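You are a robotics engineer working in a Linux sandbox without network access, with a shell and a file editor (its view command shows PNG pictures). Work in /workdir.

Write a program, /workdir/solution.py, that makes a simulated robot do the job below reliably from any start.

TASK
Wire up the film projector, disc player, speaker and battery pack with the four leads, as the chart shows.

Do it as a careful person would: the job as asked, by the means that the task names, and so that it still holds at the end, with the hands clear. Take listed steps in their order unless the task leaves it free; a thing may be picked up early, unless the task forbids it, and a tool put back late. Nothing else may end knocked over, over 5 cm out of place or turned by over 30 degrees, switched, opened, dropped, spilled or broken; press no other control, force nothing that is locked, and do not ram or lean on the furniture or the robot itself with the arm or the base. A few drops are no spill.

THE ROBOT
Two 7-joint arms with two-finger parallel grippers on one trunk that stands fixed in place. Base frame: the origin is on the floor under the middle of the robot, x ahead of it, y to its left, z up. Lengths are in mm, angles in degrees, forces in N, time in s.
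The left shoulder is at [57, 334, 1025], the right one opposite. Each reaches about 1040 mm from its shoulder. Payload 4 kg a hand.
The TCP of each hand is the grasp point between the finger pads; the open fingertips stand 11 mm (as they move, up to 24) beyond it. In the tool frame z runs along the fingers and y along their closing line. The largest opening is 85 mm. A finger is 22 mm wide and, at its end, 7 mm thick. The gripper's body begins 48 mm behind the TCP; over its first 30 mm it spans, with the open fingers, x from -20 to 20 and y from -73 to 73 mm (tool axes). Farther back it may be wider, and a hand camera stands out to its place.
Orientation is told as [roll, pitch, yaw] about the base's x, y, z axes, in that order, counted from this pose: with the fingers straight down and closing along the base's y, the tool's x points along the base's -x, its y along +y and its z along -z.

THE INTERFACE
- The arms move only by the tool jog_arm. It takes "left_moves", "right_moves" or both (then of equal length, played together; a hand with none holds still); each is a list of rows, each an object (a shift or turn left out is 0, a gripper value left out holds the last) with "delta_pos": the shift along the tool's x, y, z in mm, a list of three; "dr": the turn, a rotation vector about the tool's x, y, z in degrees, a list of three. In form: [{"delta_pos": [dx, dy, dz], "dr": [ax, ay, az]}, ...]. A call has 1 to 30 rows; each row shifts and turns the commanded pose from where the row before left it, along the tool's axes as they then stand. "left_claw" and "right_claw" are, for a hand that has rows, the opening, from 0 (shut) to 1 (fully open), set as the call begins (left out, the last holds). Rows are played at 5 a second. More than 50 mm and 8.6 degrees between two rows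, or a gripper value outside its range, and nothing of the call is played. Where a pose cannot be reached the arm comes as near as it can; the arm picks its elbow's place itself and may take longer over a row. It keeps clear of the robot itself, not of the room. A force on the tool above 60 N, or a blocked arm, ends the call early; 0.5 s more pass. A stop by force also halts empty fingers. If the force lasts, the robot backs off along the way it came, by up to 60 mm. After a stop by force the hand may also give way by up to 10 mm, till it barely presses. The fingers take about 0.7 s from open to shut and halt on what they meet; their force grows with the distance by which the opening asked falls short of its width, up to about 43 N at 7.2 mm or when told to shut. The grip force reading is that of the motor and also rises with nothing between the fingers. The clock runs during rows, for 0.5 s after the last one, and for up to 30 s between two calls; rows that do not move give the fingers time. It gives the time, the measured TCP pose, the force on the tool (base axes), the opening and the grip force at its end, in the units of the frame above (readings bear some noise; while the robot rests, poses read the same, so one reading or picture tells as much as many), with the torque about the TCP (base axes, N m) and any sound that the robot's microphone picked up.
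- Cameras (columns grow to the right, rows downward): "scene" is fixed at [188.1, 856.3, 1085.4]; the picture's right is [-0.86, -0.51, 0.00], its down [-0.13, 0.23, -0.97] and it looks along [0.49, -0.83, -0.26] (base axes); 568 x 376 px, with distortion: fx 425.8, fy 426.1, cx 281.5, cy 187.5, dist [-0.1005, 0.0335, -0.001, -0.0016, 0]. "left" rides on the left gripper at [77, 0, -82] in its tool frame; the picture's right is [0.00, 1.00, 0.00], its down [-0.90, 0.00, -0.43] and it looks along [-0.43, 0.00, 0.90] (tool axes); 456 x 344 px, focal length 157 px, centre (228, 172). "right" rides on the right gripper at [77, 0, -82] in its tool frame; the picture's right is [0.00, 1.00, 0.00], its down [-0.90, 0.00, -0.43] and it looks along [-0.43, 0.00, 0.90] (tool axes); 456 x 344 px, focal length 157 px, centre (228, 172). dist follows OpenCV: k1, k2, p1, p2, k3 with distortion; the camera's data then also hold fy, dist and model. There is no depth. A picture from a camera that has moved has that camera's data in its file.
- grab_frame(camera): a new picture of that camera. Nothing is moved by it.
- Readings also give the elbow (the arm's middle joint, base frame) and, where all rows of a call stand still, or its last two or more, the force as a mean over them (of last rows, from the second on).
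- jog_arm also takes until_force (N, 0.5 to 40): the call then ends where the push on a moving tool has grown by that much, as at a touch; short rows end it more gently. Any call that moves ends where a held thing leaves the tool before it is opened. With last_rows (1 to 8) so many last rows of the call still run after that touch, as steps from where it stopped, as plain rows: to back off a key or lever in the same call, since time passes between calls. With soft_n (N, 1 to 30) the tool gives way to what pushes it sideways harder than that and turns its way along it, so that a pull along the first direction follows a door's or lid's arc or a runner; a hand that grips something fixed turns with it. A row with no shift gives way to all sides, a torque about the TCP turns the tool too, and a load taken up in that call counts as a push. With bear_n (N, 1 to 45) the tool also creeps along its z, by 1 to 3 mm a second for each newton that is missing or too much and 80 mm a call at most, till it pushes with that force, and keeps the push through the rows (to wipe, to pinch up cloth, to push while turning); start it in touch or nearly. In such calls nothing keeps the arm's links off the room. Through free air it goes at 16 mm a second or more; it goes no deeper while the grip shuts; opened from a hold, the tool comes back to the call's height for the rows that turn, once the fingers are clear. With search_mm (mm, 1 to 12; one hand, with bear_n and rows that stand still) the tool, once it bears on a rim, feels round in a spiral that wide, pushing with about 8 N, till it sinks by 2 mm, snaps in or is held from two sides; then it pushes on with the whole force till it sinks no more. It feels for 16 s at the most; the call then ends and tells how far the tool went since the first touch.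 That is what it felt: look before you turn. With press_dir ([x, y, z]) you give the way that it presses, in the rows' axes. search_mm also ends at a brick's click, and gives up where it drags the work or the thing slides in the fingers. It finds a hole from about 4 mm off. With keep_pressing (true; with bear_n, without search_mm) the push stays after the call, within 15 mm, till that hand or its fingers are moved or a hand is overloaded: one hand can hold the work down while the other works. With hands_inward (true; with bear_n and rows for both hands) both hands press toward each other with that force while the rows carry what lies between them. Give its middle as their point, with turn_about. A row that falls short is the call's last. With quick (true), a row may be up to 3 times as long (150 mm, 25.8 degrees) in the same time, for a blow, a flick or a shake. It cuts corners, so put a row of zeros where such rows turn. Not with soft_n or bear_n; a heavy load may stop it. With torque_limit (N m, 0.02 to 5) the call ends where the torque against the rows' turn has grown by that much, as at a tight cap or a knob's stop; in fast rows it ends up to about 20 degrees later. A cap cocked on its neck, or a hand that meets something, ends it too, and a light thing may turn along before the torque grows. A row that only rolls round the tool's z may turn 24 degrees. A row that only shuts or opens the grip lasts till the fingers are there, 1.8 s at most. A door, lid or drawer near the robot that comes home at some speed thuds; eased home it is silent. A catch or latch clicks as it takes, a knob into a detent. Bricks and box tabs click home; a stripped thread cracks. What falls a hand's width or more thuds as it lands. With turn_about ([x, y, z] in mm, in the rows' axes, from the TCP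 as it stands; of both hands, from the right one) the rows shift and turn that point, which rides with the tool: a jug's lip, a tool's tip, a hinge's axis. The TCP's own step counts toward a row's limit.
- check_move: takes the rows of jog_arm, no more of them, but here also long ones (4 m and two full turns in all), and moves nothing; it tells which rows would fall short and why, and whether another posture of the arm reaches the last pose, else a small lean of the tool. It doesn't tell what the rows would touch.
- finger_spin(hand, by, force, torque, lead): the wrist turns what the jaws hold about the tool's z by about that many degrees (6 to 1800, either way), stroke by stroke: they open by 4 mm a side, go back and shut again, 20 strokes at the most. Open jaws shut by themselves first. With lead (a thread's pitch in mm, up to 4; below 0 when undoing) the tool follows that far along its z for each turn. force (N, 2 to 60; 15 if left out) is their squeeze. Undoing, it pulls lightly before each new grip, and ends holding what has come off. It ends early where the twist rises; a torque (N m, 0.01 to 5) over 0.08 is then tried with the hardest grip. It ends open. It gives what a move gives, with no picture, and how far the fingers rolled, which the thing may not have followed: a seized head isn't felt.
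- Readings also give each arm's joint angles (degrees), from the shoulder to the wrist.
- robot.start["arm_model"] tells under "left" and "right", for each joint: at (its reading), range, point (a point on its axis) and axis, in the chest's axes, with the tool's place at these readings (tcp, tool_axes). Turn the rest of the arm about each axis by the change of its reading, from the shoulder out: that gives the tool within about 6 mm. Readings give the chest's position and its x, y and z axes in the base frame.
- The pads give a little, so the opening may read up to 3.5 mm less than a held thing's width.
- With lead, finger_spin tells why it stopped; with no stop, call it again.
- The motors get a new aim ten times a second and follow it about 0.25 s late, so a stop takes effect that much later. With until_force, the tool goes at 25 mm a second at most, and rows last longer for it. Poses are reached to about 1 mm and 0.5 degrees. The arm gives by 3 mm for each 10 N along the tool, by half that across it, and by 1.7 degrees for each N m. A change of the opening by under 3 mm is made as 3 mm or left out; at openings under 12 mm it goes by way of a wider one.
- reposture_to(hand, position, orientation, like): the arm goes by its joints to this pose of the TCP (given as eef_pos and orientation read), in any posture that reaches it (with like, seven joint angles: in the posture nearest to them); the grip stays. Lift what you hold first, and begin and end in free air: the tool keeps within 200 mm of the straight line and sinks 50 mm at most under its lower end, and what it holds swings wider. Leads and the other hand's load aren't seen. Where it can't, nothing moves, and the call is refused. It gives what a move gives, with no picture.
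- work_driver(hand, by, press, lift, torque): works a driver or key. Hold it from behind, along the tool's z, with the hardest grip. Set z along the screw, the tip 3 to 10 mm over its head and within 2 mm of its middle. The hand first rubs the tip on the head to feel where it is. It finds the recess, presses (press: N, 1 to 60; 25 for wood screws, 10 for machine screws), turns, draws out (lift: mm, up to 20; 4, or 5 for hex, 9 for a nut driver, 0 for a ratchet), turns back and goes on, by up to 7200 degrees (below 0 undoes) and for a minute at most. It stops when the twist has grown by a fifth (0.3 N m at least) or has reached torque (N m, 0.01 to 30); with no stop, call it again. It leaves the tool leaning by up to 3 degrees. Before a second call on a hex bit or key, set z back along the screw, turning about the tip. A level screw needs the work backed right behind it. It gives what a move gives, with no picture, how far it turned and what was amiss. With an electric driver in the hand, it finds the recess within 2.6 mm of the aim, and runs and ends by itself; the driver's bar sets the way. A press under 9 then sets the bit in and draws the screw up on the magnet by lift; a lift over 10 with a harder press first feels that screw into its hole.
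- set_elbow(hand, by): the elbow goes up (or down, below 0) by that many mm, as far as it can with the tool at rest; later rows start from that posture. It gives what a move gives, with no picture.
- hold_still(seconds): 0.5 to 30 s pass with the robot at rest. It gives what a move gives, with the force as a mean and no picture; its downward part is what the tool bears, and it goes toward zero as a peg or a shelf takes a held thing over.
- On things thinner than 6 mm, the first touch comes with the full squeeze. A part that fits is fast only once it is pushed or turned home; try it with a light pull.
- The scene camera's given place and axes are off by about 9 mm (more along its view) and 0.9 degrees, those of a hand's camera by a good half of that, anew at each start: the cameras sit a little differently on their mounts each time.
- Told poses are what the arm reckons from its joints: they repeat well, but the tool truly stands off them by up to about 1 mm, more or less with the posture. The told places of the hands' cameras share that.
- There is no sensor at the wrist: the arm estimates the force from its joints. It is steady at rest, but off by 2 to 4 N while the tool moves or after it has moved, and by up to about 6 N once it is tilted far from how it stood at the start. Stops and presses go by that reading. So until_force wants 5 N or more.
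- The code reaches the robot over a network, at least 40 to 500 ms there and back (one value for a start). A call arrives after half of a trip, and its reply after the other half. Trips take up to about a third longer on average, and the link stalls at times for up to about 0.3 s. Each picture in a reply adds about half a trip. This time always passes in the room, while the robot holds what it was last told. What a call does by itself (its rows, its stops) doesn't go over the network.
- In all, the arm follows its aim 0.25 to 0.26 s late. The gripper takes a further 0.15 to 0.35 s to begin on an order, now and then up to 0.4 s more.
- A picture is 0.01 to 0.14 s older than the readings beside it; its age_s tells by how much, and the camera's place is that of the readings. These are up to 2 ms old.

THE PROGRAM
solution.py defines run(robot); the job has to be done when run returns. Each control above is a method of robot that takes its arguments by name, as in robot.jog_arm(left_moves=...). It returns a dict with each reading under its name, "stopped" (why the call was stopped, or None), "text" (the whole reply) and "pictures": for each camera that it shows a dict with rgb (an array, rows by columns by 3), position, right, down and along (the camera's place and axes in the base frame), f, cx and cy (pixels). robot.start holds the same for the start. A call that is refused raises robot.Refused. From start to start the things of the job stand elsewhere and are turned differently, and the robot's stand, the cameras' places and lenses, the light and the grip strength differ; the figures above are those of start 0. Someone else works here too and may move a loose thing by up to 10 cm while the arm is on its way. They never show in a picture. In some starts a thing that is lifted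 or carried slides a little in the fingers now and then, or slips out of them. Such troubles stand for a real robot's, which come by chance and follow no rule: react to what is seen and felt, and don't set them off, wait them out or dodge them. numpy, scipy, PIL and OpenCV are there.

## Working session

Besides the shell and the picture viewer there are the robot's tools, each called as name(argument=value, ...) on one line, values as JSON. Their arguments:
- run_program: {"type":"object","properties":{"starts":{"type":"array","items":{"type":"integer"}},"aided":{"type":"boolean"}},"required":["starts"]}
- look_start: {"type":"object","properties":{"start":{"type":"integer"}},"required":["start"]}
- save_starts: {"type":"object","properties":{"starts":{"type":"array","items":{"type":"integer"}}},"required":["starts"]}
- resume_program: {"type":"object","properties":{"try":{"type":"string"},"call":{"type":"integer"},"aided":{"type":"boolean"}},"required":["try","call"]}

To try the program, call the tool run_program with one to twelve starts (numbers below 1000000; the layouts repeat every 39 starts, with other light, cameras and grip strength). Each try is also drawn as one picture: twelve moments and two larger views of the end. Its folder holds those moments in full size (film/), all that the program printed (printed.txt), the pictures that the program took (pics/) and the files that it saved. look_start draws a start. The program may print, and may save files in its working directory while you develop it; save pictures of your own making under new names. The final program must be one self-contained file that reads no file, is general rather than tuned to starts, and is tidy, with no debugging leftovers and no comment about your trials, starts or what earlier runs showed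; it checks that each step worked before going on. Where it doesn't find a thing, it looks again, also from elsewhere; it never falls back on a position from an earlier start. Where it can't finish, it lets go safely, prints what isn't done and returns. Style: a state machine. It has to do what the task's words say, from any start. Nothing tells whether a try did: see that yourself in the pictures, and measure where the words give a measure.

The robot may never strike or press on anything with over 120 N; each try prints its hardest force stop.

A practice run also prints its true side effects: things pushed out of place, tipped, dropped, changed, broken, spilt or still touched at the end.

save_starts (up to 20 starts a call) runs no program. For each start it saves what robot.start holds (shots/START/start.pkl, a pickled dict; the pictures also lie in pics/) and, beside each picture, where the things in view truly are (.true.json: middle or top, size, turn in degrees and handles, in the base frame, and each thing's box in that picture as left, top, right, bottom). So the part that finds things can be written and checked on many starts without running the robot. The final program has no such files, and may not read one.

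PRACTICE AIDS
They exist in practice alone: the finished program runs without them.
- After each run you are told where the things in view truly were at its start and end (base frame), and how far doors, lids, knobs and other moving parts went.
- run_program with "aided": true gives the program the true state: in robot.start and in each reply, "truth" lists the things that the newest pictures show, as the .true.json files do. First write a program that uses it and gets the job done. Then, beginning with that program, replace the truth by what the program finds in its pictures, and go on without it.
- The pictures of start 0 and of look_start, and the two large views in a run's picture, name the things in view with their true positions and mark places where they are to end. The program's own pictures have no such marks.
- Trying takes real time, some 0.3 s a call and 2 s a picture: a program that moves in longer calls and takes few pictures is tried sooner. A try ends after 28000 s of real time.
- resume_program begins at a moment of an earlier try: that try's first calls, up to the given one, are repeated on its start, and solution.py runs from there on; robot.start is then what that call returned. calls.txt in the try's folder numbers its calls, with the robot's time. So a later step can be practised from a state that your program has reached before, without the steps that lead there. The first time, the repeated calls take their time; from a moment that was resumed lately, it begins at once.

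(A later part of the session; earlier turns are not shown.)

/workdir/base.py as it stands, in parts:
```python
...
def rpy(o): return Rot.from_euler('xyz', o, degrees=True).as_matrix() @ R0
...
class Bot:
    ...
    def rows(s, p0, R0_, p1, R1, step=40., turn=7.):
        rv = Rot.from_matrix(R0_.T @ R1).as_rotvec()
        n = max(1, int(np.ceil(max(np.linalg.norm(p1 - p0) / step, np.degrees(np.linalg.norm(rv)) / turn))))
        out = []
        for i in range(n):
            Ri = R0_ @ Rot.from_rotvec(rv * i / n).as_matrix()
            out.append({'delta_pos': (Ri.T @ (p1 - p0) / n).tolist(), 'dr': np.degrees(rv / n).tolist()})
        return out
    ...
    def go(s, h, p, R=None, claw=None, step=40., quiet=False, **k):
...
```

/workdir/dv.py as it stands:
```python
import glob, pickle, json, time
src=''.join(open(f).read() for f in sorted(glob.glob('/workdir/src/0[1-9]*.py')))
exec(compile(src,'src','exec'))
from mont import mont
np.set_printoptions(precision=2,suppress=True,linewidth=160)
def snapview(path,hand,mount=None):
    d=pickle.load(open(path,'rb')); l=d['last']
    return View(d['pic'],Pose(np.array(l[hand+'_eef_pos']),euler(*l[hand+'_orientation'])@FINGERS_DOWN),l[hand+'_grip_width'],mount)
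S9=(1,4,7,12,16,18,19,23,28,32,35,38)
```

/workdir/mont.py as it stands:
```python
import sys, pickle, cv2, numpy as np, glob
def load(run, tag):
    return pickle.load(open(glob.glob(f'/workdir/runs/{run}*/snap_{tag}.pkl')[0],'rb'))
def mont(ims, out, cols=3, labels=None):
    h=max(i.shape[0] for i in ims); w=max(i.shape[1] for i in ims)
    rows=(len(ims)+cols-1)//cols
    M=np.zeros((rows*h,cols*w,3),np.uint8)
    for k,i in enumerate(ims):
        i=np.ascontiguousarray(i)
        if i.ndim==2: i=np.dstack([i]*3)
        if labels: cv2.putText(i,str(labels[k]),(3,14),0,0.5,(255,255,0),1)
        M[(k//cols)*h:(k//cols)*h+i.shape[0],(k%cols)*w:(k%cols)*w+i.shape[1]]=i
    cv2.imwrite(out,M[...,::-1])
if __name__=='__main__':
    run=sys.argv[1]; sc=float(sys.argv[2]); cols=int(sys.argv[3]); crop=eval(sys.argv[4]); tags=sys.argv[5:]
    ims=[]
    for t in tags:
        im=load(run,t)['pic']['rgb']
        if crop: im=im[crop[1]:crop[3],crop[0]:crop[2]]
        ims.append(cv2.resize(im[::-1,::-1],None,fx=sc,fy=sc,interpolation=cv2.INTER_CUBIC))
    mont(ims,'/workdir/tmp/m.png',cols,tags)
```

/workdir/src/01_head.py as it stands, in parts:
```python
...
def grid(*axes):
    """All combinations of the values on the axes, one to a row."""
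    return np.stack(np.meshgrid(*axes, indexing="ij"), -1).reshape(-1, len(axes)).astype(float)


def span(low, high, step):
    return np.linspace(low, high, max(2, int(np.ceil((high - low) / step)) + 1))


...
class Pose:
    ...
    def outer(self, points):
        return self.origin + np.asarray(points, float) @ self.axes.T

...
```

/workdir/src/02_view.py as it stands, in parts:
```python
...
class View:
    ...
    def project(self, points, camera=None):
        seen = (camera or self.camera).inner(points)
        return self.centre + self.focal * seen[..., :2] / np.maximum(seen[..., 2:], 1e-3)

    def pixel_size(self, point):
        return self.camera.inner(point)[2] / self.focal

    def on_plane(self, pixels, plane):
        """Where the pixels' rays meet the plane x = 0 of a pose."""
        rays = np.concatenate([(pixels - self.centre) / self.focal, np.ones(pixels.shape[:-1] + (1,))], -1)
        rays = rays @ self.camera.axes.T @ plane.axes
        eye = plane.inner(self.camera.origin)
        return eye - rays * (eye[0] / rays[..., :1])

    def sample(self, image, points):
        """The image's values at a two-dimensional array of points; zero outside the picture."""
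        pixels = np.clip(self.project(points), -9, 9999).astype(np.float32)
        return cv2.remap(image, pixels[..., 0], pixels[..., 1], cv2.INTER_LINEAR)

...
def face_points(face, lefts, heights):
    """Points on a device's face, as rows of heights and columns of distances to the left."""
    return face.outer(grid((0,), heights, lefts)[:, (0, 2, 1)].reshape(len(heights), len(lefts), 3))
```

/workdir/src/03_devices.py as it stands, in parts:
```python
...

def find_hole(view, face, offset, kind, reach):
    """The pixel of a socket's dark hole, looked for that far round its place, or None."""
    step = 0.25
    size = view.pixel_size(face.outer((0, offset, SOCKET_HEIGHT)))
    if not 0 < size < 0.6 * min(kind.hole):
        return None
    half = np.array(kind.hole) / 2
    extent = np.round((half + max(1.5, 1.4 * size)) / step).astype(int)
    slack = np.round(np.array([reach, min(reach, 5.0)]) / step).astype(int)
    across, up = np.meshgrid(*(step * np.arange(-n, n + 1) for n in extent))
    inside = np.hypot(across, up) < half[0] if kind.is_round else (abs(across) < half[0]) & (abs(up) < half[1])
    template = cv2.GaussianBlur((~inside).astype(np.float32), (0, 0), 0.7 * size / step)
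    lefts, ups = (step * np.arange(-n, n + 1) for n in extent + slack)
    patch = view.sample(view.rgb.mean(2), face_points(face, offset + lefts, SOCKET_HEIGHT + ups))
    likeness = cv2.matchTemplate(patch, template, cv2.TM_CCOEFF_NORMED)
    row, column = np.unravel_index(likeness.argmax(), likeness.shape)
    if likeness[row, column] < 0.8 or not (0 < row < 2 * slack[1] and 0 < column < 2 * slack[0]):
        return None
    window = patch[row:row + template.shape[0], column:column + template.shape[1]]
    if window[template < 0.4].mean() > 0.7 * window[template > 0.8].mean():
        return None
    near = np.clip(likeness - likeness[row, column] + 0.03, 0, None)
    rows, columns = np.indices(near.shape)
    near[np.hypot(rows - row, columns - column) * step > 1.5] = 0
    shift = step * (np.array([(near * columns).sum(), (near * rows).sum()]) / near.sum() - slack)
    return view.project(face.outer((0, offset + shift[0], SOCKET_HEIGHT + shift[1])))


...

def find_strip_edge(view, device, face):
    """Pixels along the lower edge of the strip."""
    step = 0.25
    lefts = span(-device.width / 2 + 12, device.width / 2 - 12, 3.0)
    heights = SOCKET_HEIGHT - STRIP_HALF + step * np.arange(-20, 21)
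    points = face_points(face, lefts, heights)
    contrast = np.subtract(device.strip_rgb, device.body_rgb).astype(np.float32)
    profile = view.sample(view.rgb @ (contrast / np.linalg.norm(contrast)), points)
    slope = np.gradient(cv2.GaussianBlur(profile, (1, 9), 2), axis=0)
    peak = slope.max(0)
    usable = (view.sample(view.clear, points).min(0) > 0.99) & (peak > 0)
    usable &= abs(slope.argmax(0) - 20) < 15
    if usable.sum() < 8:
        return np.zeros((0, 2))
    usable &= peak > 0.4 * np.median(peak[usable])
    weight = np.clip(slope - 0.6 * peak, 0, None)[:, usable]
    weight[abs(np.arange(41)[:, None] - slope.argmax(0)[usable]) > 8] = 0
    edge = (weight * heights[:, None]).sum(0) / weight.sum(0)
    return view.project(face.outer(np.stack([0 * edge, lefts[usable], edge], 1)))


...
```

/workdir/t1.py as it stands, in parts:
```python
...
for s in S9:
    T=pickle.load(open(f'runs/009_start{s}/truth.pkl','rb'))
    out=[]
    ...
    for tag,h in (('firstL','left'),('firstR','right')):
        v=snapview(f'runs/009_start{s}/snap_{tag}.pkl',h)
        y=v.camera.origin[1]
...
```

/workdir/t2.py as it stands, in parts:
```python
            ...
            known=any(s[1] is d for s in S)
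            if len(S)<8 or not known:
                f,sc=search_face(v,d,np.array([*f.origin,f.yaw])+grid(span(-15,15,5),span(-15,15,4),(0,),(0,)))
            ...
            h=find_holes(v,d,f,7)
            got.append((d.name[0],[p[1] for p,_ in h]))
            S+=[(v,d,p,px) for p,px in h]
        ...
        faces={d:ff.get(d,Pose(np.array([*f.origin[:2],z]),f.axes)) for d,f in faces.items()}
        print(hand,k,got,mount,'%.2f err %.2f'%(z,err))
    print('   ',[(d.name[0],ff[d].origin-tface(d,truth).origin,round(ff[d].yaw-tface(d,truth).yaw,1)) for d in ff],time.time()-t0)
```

View /workdir/tmp/m.png

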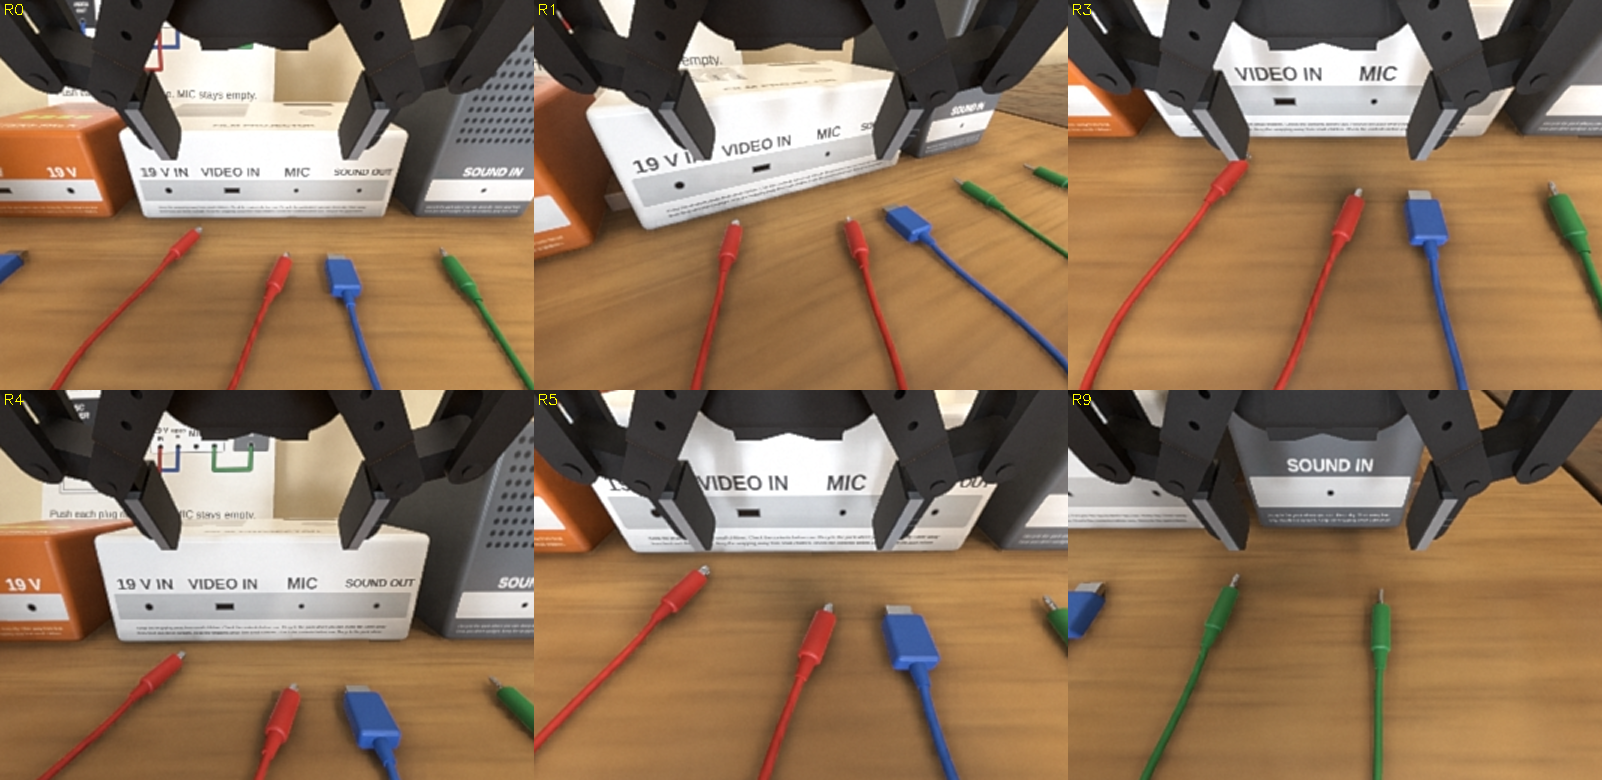

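```bash
cd /workdir; python - <<'E'
s=open('src/03_devices.py').read()
a=s.index('def find_hole(view'); b=s.index('def find_strip_edge')
new='''class HoleMap:
    """How much like a socket's dark hole the face looks, up to a reach round the hole's place."""
    STEP = 0.25

    def __init__(self, view, face, offset, kind, reach, border):
        self.middle = np.array([offset, SOCKET_HEIGHT])
        self.slack = int(reach / self.STEP)
        self.likeness = np.zeros((2 * self.slack + 1,) * 2, np.float32)
        size = view.pixel_size(face.outer((0, *self.middle)))
        if not 0 < size < 0.6 * min(kind.hole):
            return
        half = np.array(kind.hole) / 2
        extent = np.round((half + border) / self.STEP).astype(int)
        across, up = np.meshgrid(*(self.STEP * np.arange(-n, n + 1) for n in extent))
        hole = np.hypot(across, up) < half[0] if kind.is_round else (abs(across) < half[0]) & (abs(up) < half[1])
        hole = cv2.GaussianBlur(hole.astype(np.float32), (0, 0), 0.7 * size / self.STEP)
        points = face_points(face, *(m + self.STEP * np.arange(-n, n + 1)
                                     for m, n in zip(self.middle, extent + self.slack)))
        patch = view.sample(view.rgb.mean(2), points)
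        inside, around, clear = (cv2.matchTemplate(image, weight / weight.sum(), cv2.TM_CCORR) for image, weight in
                                 ((patch, hole ** 3), (patch, (1 - hole) ** 3), (view.sample(view.clear, points), hole)))
        self.likeness = cv2.matchTemplate(patch, 1 - hole, cv2.TM_CCOEFF_NORMED)
        self.likeness[(inside > 0.75 * around) | (around < 20) | (clear < 0.9)] = 0

    def cells(self, spots):
        return np.round((spots - self.middle) / self.STEP).astype(int) + self.slack

    def merit(self, spots):
        """The best likeness near each of these spots on the face, from 0 (no hole) to 1."""
        near = cv2.GaussianBlur(cv2.dilate(self.likeness, np.ones((13, 13), np.uint8)), (0, 0), 2)
        column, row = np.clip(self.cells(spots) + 1, 0, len(near) + 1).T
        return np.clip((np.pad(near, 1)[row, column] - 0.6) / 0.4, 0, 1)

    def peak(self, spot):
        """The middle of the hole that shows near that spot, or None."""
        cells = np.moveaxis(np.indices(self.likeness.shape)[::-1], 0, -1)
        near = self.likeness * (np.linalg.norm(cells - self.cells(spot), axis=-1) * self.STEP < 3.0)
        best = cells.reshape(-1, 2)[near.argmax()]
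        if near.max() < 0.8 or abs(best - self.slack).max() > self.slack - 3:
            return None
        weight = np.clip(self.likeness - near.max() + 0.04, 0, None)
        weight *= np.linalg.norm(cells - best, axis=-1) * self.STEP < 1.5
        return self.middle + self.STEP * (np.tensordot(weight, cells, 2) / weight.sum() - self.slack)


def find_holes(view, device, face, reach, border=4.0):
    """The sockets that show as holes, with the face up to reach off: pairs of point and pixel."""
    maps = [HoleMap(view, face, offset, kind, reach + 3, border) for _, offset, kind in device.sockets]
    errors = grid(span(-reach, reach, 4), span(-reach, reach, 1.5), span(-reach / 2, reach / 2, 1.5), (-6, -3, 0, 3, 6))
    turn = np.radians(errors[:, 3])
    spots = []
    for _, offset, _ in device.sockets:
        points = errors[:, :3] + np.stack([-offset * np.sin(turn), offset * np.cos(turn), 0 * turn + SOCKET_HEIGHT], 1)
        spots.append(view.on_plane(view.project(face.outer(points)), face)[:, 1:])
    merit = sum(holes.merit(places) for holes, places in zip(maps, spots))
    best = np.argmax(merit - 0.05 * np.linalg.norm(errors / (reach, reach, reach, 10), axis=1))
    peaks = [(holes.middle, holes.peak(places[best])) for holes, places in zip(maps, spots)]
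    return [((0, *middle), view.project(face.outer((0, *peak)))) for middle, peak in peaks if peak is not None]


'''
s=s[:a]+new+s[b:]
open('src/03_devices.py','w').write(s)
s=open('t2.py').read()
a=s.index('            if len(S)<8 or not known'); b=s.index('            got.append((d.name[0],[p[1]')
s=s[:a]+"            h=find_holes(v,d,f,22)\n"+s[b:]
s=s.replace("print(hand,k,got,mount","if k%6 in (0,3,5): print(hand,k,got,mount")
open('t2.py','w').write(s)
E
python t2.py
```

```text
left 0 [('b', [np.float64(33.0), np.float64(-33.0)]), ('d', [np.float64(45.0), np.float64(-45.0)])] [ 0.1   0.03  0.12 -0.02 -0.25 -0.48] 740.40 err 7.64
left 3 [('b', []), ('d', [np.float64(45.0), np.float64(-45.0)])] [ 1.76 -1.3   2.06 -0.37 -0.11 -0.56] 739.56 err 1.17
left 5 [('b', [np.float64(33.0)]), ('d', [np.float64(45.0), np.float64(-45.0)])] [ 1.4  -1.44  1.46 -0.61 -0.06 -0.54] 740.51 err 0.81
    [('b', array([ 0.15, -0.81,  0.51]), np.float64(0.3)), ('d', array([ 0.22, -1.72,  0.51]), np.float64(0.4))] 0.5567653179168701
left 6 [('b', [np.float64(33.0), np.float64(-33.0)]), ('f', [np.float64(95.0), np.float64(32.0), np.float64(-32.0)]), ('d', [np.float64(45.0), np.float64(-45.0)])] [ 0.01  0.05  0.18 -0.01 -0.29 -0.53] 740.50 err 7.61
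left 9 [('b', [np.float64(33.0), np.float64(-33.0)]), ('f', [np.float64(32.0)]), ('d', [np.float64(-45.0)])] [ 1.31 -1.13  1.48 -0.64 -0.11 -0.53] 740.82 err 0.58
left 11 [('b', [np.float64(33.0), np.float64(-33.0)]), ('f', [np.float64(95.0), np.float64(32.0)]), ('d', [np.float64(-45.0)])] [ 1.43 -1.57  1.74 -0.68 -0.11 -0.56] 740.45 err 0.44
    [('b', array([ 0.28, -1.6 ,  0.45]), np.float64(-0.0)), ('f', array([ 0.39, -1.1 ,  0.45]), np.float64(0.3)), ('d', array([ 0.26, -1.7 ,  0.45]), np.float64(0.6))] 1.0488452911376953
left 12 [('f', [np.float64(95.0), np.float64(32.0), np.float64(-32.0), np.float64(-95.0)])] [ 0.02 -0.07  0.01  0.   -0.21 -0.41] 740.72 err 7.66
left 15 [('f', [np.float64(32.0), np.float64(-32.0)])] [ 1.08 -0.79  1.45 -0.33  0.12 -0.6 ] 740.32 err 1.16
left 17 [('f', [np.float64(32.0), np.float64(-32.0)])] [ 1.98 -1.15  1.89 -0.26 -0.11 -0.43] 739.54 err 0.79
    [('f', array([-0.02, -1.16, -0.46]), np.float64(-0.2)), ('b', array([ 1.72,  0.09, -0.46]), np.float64(-0.0))] 0.6531460285186768
right 0 [('f', [np.float64(95.0), np.float64(32.0), np.float64(-32.0), np.float64(-95.0)])] [ 0.06  0.67 -0.33 -0.03  0.    0.02] 731.39 err 7.68
right 3 [('f', [np.float64(32.0), np.float64(-32.0)])] [-3.52  5.77 -9.68 -0.2  -0.14  0.14] 741.09 err 1.37
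right 5 [('f', [np.float64(32.0), np.float64(-32.0), np.float64(-95.0)])] [-3.08  6.21 -9.71 -0.13 -0.25  0.13] 741.32 err 0.79
    [('f', array([ 0.33, -0.1 ,  1.32]), np.float64(0.0)), ('b', array([ 0.13, -0.08,  1.32]), np.float64(-0.0))] 0.6882238388061523
right 6 [('f', [np.float64(95.0), np.float64(32.0), np.float64(-32.0), np.float64(-95.0)]), ('s', [np.float64(0.0)])] [-0.13  0.61 -0.34 -0.02  0.01  0.04] 731.94 err 7.66
right 9 [('f', [np.float64(-32.0)]), ('s', [np.float64(0.0)])] [-3.91  6.88 -9.42 -0.02 -0.05  0.09] 741.74 err 1.08
right 11 [('f', [np.float64(-32.0), np.float64(-95.0)]), ('s', [np.float64(0.0)])] [-4.74  6.78 -8.81  0.07  0.09  0.02] 741.00 err 0.74
    [('f', array([-0.87, -1.21,  1.  ]), np.float64(0.3)), ('s', array([-0.01, -0.74,  1.  ]), np.float64(0.0))] 0.7741954326629639
```

```bash
cd /workdir; cat > t3.py <<'E'
from dv import *
for s in S9:
    T=pickle.load(open(f'runs/009_start{s}/truth.pkl','rb'))
    for tag,h in (('overL','left'),('overR','right')):
        v=snapview(f'runs/009_start{s}/snap_{tag}.pkl',h)
        y=v.camera.origin[1]
        pts=grid(span(520,660,3),span(y-150,y+150,3),(740,))[None]
        tab=np.median(v.sample(v.rgb,pts)[0],0)
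        n=v.rgb/tab*np.array(TABLE_RGB)
        out=[]
        for c in LEAD_RGB:
            vals=[]
            for k,t in T.items():
                if isinstance(k,tuple) and k[0].startswith(c):
                    px=v.project(np.array(t['centre'])).round().astype(int)
                    if 12<px[0]<440 and 12<px[1]<330:
                        w=n[px[1]-10:px[1]+11,px[0]-10:px[0]+11].reshape(-1,3)
                        u=w/np.linalg.norm(w,axis=1,keepdims=True); C=np.array(LEAD_RGB[c],float)
                        sc=u@C/np.linalg.norm(C) if c!='white' else w[:,2]
                        vals.append(np.median(w[np.argsort(-sc)[:40]],0))
            if vals: out.append(c[0]+str(np.median(vals,0).round().astype(int)))
        print(s,tag,tab,*out)
E
python t3.py; python - <<'E'
import sys; sys.path.insert(0,'/workdir')
from dv import *
ims=[];lab=[]
for s,tag in ((4,'hoverL0'),(4,'hoverL1'),(4,'hoverL2'),(4,'hoverR0'),(4,'hoverR1'),(19,'hoverL0'),(19,'hoverL1'),(19,'hoverR1'),(23,'hoverR1'),(23,'hoverR2')):
    d=pickle.load(open(f'runs/009_start{s}/snap_{tag}.pkl','rb'))
    ims.append(cv2.resize(d['pic']['rgb'][::-1,::-1][130:230,188:268],None,fx=4,fy=4,interpolation=cv2.INTER_CUBIC));lab.append(f'{s}{tag}')
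for r,tag in (('006','rgrip'),('006','rfront'),('006','bfront'),('006','gfront'),('004','front')):
    d=pickle.load(open(glob.glob(f'runs/{r}*')[0]+f'/snap_{tag}.pkl','rb'))
    ims.append(cv2.resize(d['pic']['rgb'][::-1,::-1][90:190,188:268],None,fx=4,fy=4,interpolation=cv2.INTER_CUBIC));lab.append(f'{tag}')
mont(ims,'tmp/m.png',5,lab)
E
```

```text
1 overL [184.02 121.29  69.86] w[229 230 178] b[31 44 70] r[143  37  24]
1 overR [154.59 110.33  65.61] b[ 58  82 122] r[163  44  30] g[ 52 106  48]
4 overL [129.6   88.91  51.64] w[268 255 213] b[ 59  81 114]
4 overR [136.61  95.83  58.8 ] b[ 70 101 143] r[189  57  39] g[ 69 129  59]
7 overL [150.88 104.27  59.8 ] w[275 263 214] b[ 48  76 106]
7 overR [146.7  100.3   57.64] b[ 52  82 133] r[181  54  35] g[ 65 125  57]
12 overL [142.4  100.    62.48] w[272 250 197] b[ 36  67 113]
12 overR [149.79 105.83  66.35] b[ 55  78 110] r[185  52  35] g[ 53 114  51]
16 overL [136.16  92.04  52.5 ] w[256 237 189] b[ 46  70 111] r[156  42  27]
16 overR [151.78 106.4   62.16] b[35 54 81] r[167  48  31] g[ 59 116  53]
18 overL [110.6   74.    42.74] w[283 263 215] b[ 48  77 129]
18 overR [115.91  77.86  40.97] b[ 48  74 120] r[199  56  38] g[ 69 147  71]
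19 overL [156.74 110.44  64.51] w[261 239 190] b[ 53  77 116]
19 overR [134.13  96.93  58.07] b[27 41 70] r[182  50  34] g[ 51 106  47]
23 overL [130.81  83.44  47.61] w[288 276 223] b[ 54  81 128]
23 overR [111.34  73.44  42.34] b[ 62  91 147] r[179  49  33] g[ 73 155  73]
28 overL [168.66 117.44  71.35] w[248 226 172] b[ 71  95 128]
28 overR [152.47 108.78  67.53] b[ 44  67 107] r[171  51  32] g[ 54 109  47]
32 overL [123.96  82.86  48.75] w[257 239 188] b[ 53  80 120]
32 overR [132.39  90.86  53.43] b[31 48 80] r[158  44  29] g[ 50 102  44]
35 overL [133.22  88.39  51.09] w[261 245 201] b[ 53  80 126]
35 overR [163.33 112.13  68.99] b[ 61  91 142] r[177  52  34] g[ 64 118  53]
38 overL [169.85 113.35  63.58] w[247 239 195] b[ 65  96 150]
38 overR [186.88 121.58  67.76] b[30 41 62] r[185  53  35] g[ 60 119  56]
```

View /workdir/tmp/m.png

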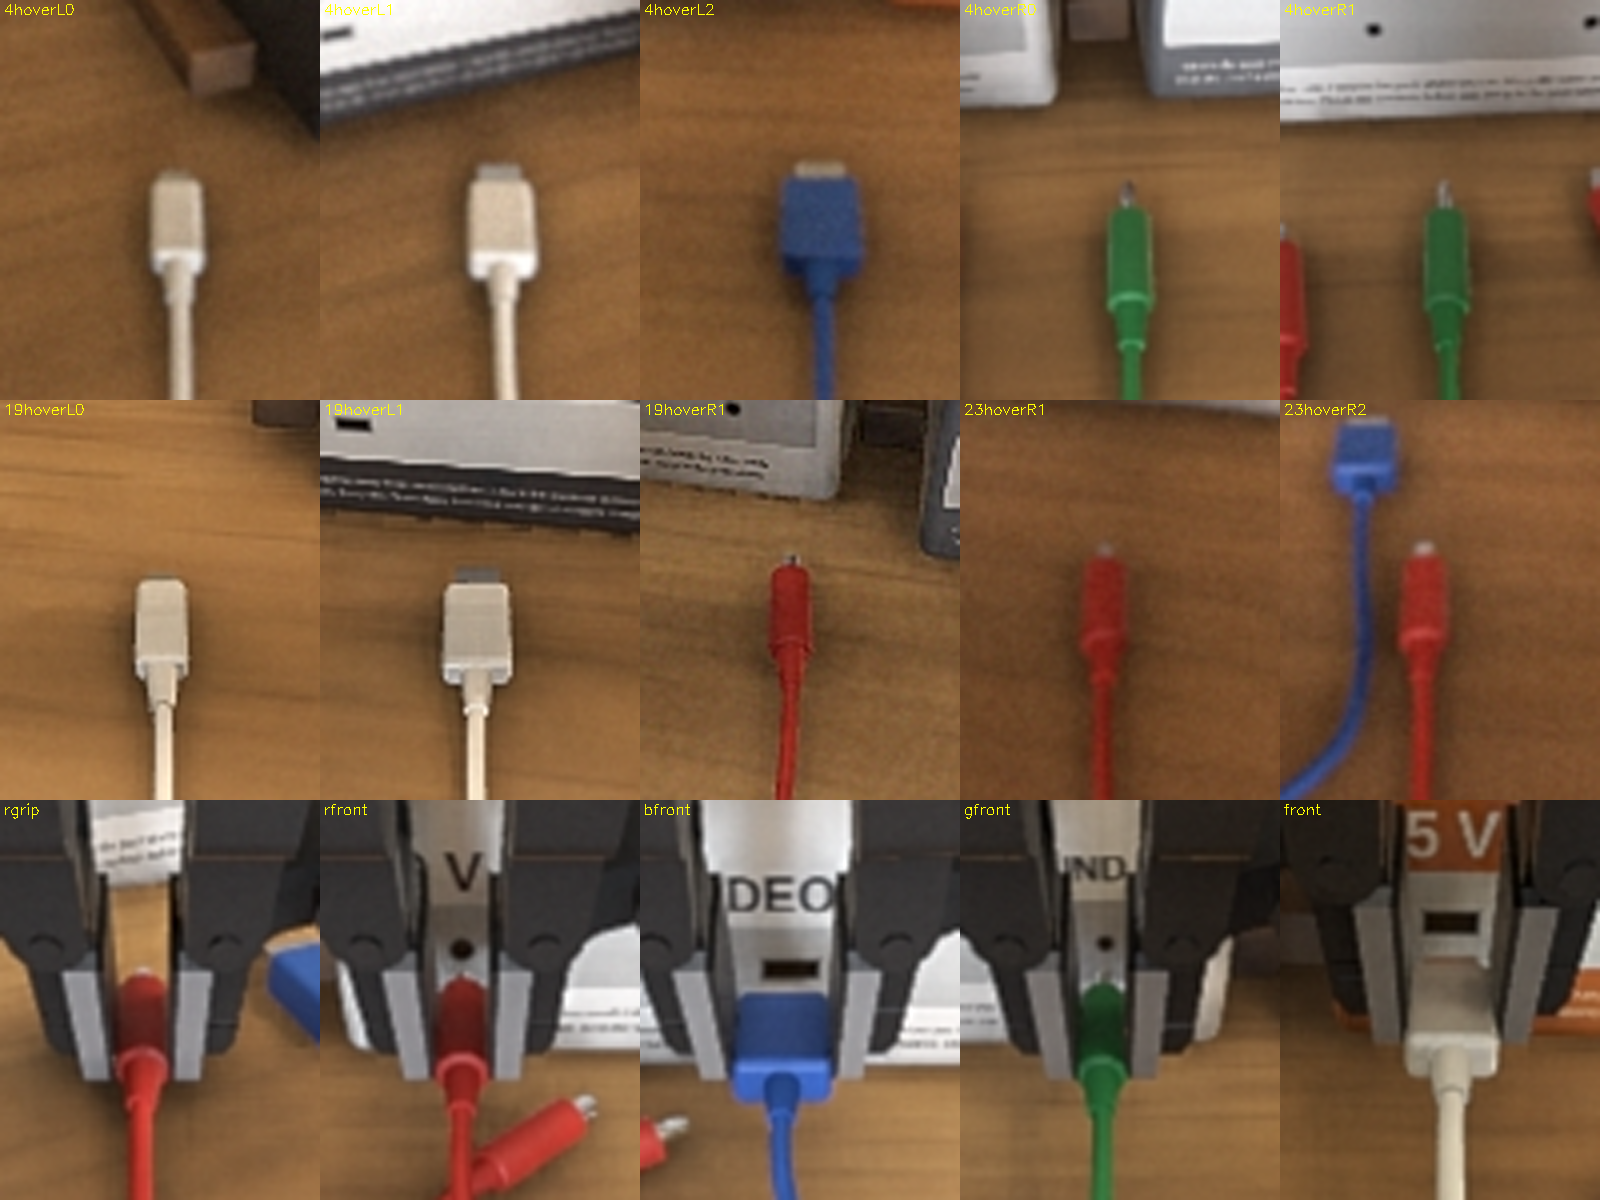

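```bash
cd /workdir; cat > exp8.py <<'E'
def run(robot):
    b = Bot(robot)
    b.go('left', [420, 480, 1000], rpy([0, 0, 0]), quiet=True); b.go('right', [420, -480, 1000], rpy([0, 0, 0]), quiet=True)
    first = True
    for h, sg in (('left', 1), ('right', -1)):
        for x, y in ((500, 550), (680, 550), (500, 250), (680, 250), (500, 0), (680, 0), (500, -250), (680, -250)):
            ok = []
            for yaw in (-120, -105, -90, -75, -60, -45, 0, 90, 180, 240, 270):
                p0, R0_ = b.cmd[h]; rows = []
                for s in (1/3, 2/3, 1):
                    p = b.cmd[h][0] + s * (np.array([x, sg * y, 770]) - b.cmd[h][0]); R = rpy([0, -20 * s, sg * yaw * s])
                    rows += b.rows(p0, R0_, p, R, 2000, 179); p0, R0_ = p, R
                r = robot.check_move(**{h + '_moves': rows})
                good = 'short' not in r['text']
                if (yaw in (-120, 0)) and first:
                    print({k: v for k, v in r.items() if k != 'truth'})
                ok.append(r['text'][:14].replace(' ', '_'))
            first = False
            print(h, x, sg * y, ok)
        break
E
cat base.py exp8.py > solution.py
```

```text
(no output)
```

run_program(starts=[0])

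```text
start 0: the program ran to its end; ended at 17 s after 90 calls; force stops 0; side effects: none; picture: runs/010_start0/film.png
truly, at the start (base frame, mm): white lead middle [457.0, 356.0, 738.0]; white plug middle [537.0, 439.0, 745.0], turned -81.0 degrees; white plug middle [560.0, 301.0, 745.0], turned -81.0 degrees; blue lead middle [546.0, 33.0, 742.0]; blue plug middle [654.0, 166.0, 746.0], turned -91.0 degrees; blue plug middle [648.0, -104.0, 746.0], turned -91.0 degrees; red lead middle [589.0, 18.0, 742.0]; red plug middle [686.0, 26.0, 746.0], turned -113.0 degrees; red plug middle [651.0, -57.0, 746.0], turned -113.0 degrees; green lead middle [558.0, -234.0, 742.0]; green plug middle [654.0, -197.0, 745.0], turned -98.0 degrees; green plug middle [640.0, -296.0, 745.0], turned -98.0 degrees
truly, at the end (base frame, mm): white lead middle [457.0, 356.0, 738.0]; white plug middle [537.0, 439.0, 745.0], turned -81.0 degrees; white plug middle [560.0, 301.0, 745.0], turned -81.0 degrees; blue lead middle [546.0, 33.0, 742.0]; blue plug middle [654.0, 166.0, 746.0], turned -91.0 degrees; blue plug middle [648.0, -104.0, 746.0], turned -91.0 degrees; red lead middle [589.0, 18.0, 742.0]; red plug middle [686.0, 26.0, 746.0], turned -113.0 degrees; red plug middle [651.0, -57.0, 746.0], turned -113.0 degrees; green lead middle [558.0, -234.0, 742.0]; green plug middle [654.0, -197.0, 745.0], turned -98.0 degrees; green plug middle [640.0, -296.0, 745.0], turned -98.0 degrees
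{'stopped': None, 'text': 'left hand would fall short: row 2, 3 (row 2: joint 6, 7 at its end (1 is at the shoulder); short by 84.0 mm and 40.0 degrees; another posture of the arm reaches the last pose)', 'left hand would fall short': 'row 2, 3 (row 2: joint 6, 7 at its end (1 is at the shoulder); short by 84.0 mm and 40.0 degrees; another posture of the arm reaches the last pose)', 'pictures': {}}
{'stopped': None, 'text': 'every row is in reach', 'every row is in reach': '', 'pictures': {}}
left 500 550 ['left_hand_woul', 'left_hand_woul', 'left_hand_woul', 'left_hand_woul', 'left_hand_woul', 'left_hand_woul', 'every_row_is_i', 'every_row_is_i', 'every_row_is_i', 'every_row_is_i', 'every_row_is_i']
left 680 550 ['left_hand_woul', 'left_hand_woul', 'left_hand_woul', 'left_hand_woul', 'left_hand_woul', 'left_hand_woul', 'every_row_is_i', 'every_row_is_i', 'left_hand_woul', 'left_hand_woul', 'every_row_is_i']
left 500 250 ['left_hand_woul', 'left_hand_woul', 'left_hand_woul', 'left_hand_woul', 'every_row_is_i', 'every_row_is_i', 'every_row_is_i', 'every_row_is_i', 'every_row_is_i', 'every_row_is_i', 'every_row_is_i']
left 680 250 ['left_hand_woul', 'left_hand_woul', 'left_hand_woul', 'left_hand_woul', 'left_hand_woul', 'every_row_is_i', 'every_row_is_i', 'every_row_is_i', 'every_row_is_i', 'every_row_is_i', 'every_row_is_i']
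left 500 0 ['left_hand_woul', 'left_hand_woul', 'left_hand_woul', 'every_row_is_i', 'every_row_is_i', 'every_row_is_i', 'every_row_is_i', 'every_row_is_i', 'every_row_is_i', 'every_row_is_i', 'every_row_is_i']
left 680 0 ['left_hand_woul', 'left_hand_woul', 'left_hand_woul', 'left_hand_woul', 'left_hand_woul', 'every_row_is_i', 'every_row_is_i', 'left_hand_woul', 'left_hand_woul', 'every_row_is_i', 'every_row_is_i']
left 500 -250 ['left_hand_woul', 'left_hand_woul', 'left_hand_woul', 'every_row_is_i', 'every_row_is_i', 'every_row_is_i', 'every_row_is_i', 'left_hand_woul', 'left_hand_woul', 'every_row_is_i', 'every_row_is_i']
left 680 -250 ['left_hand_woul', 'left_hand_woul', 'left_hand_woul', 'left_hand_woul', 'left_hand_woul', 'left_hand_woul', 'left_hand_woul', 'left_hand_woul', 'left_hand_woul', 'left_hand_woul', 'left_hand_woul']
```

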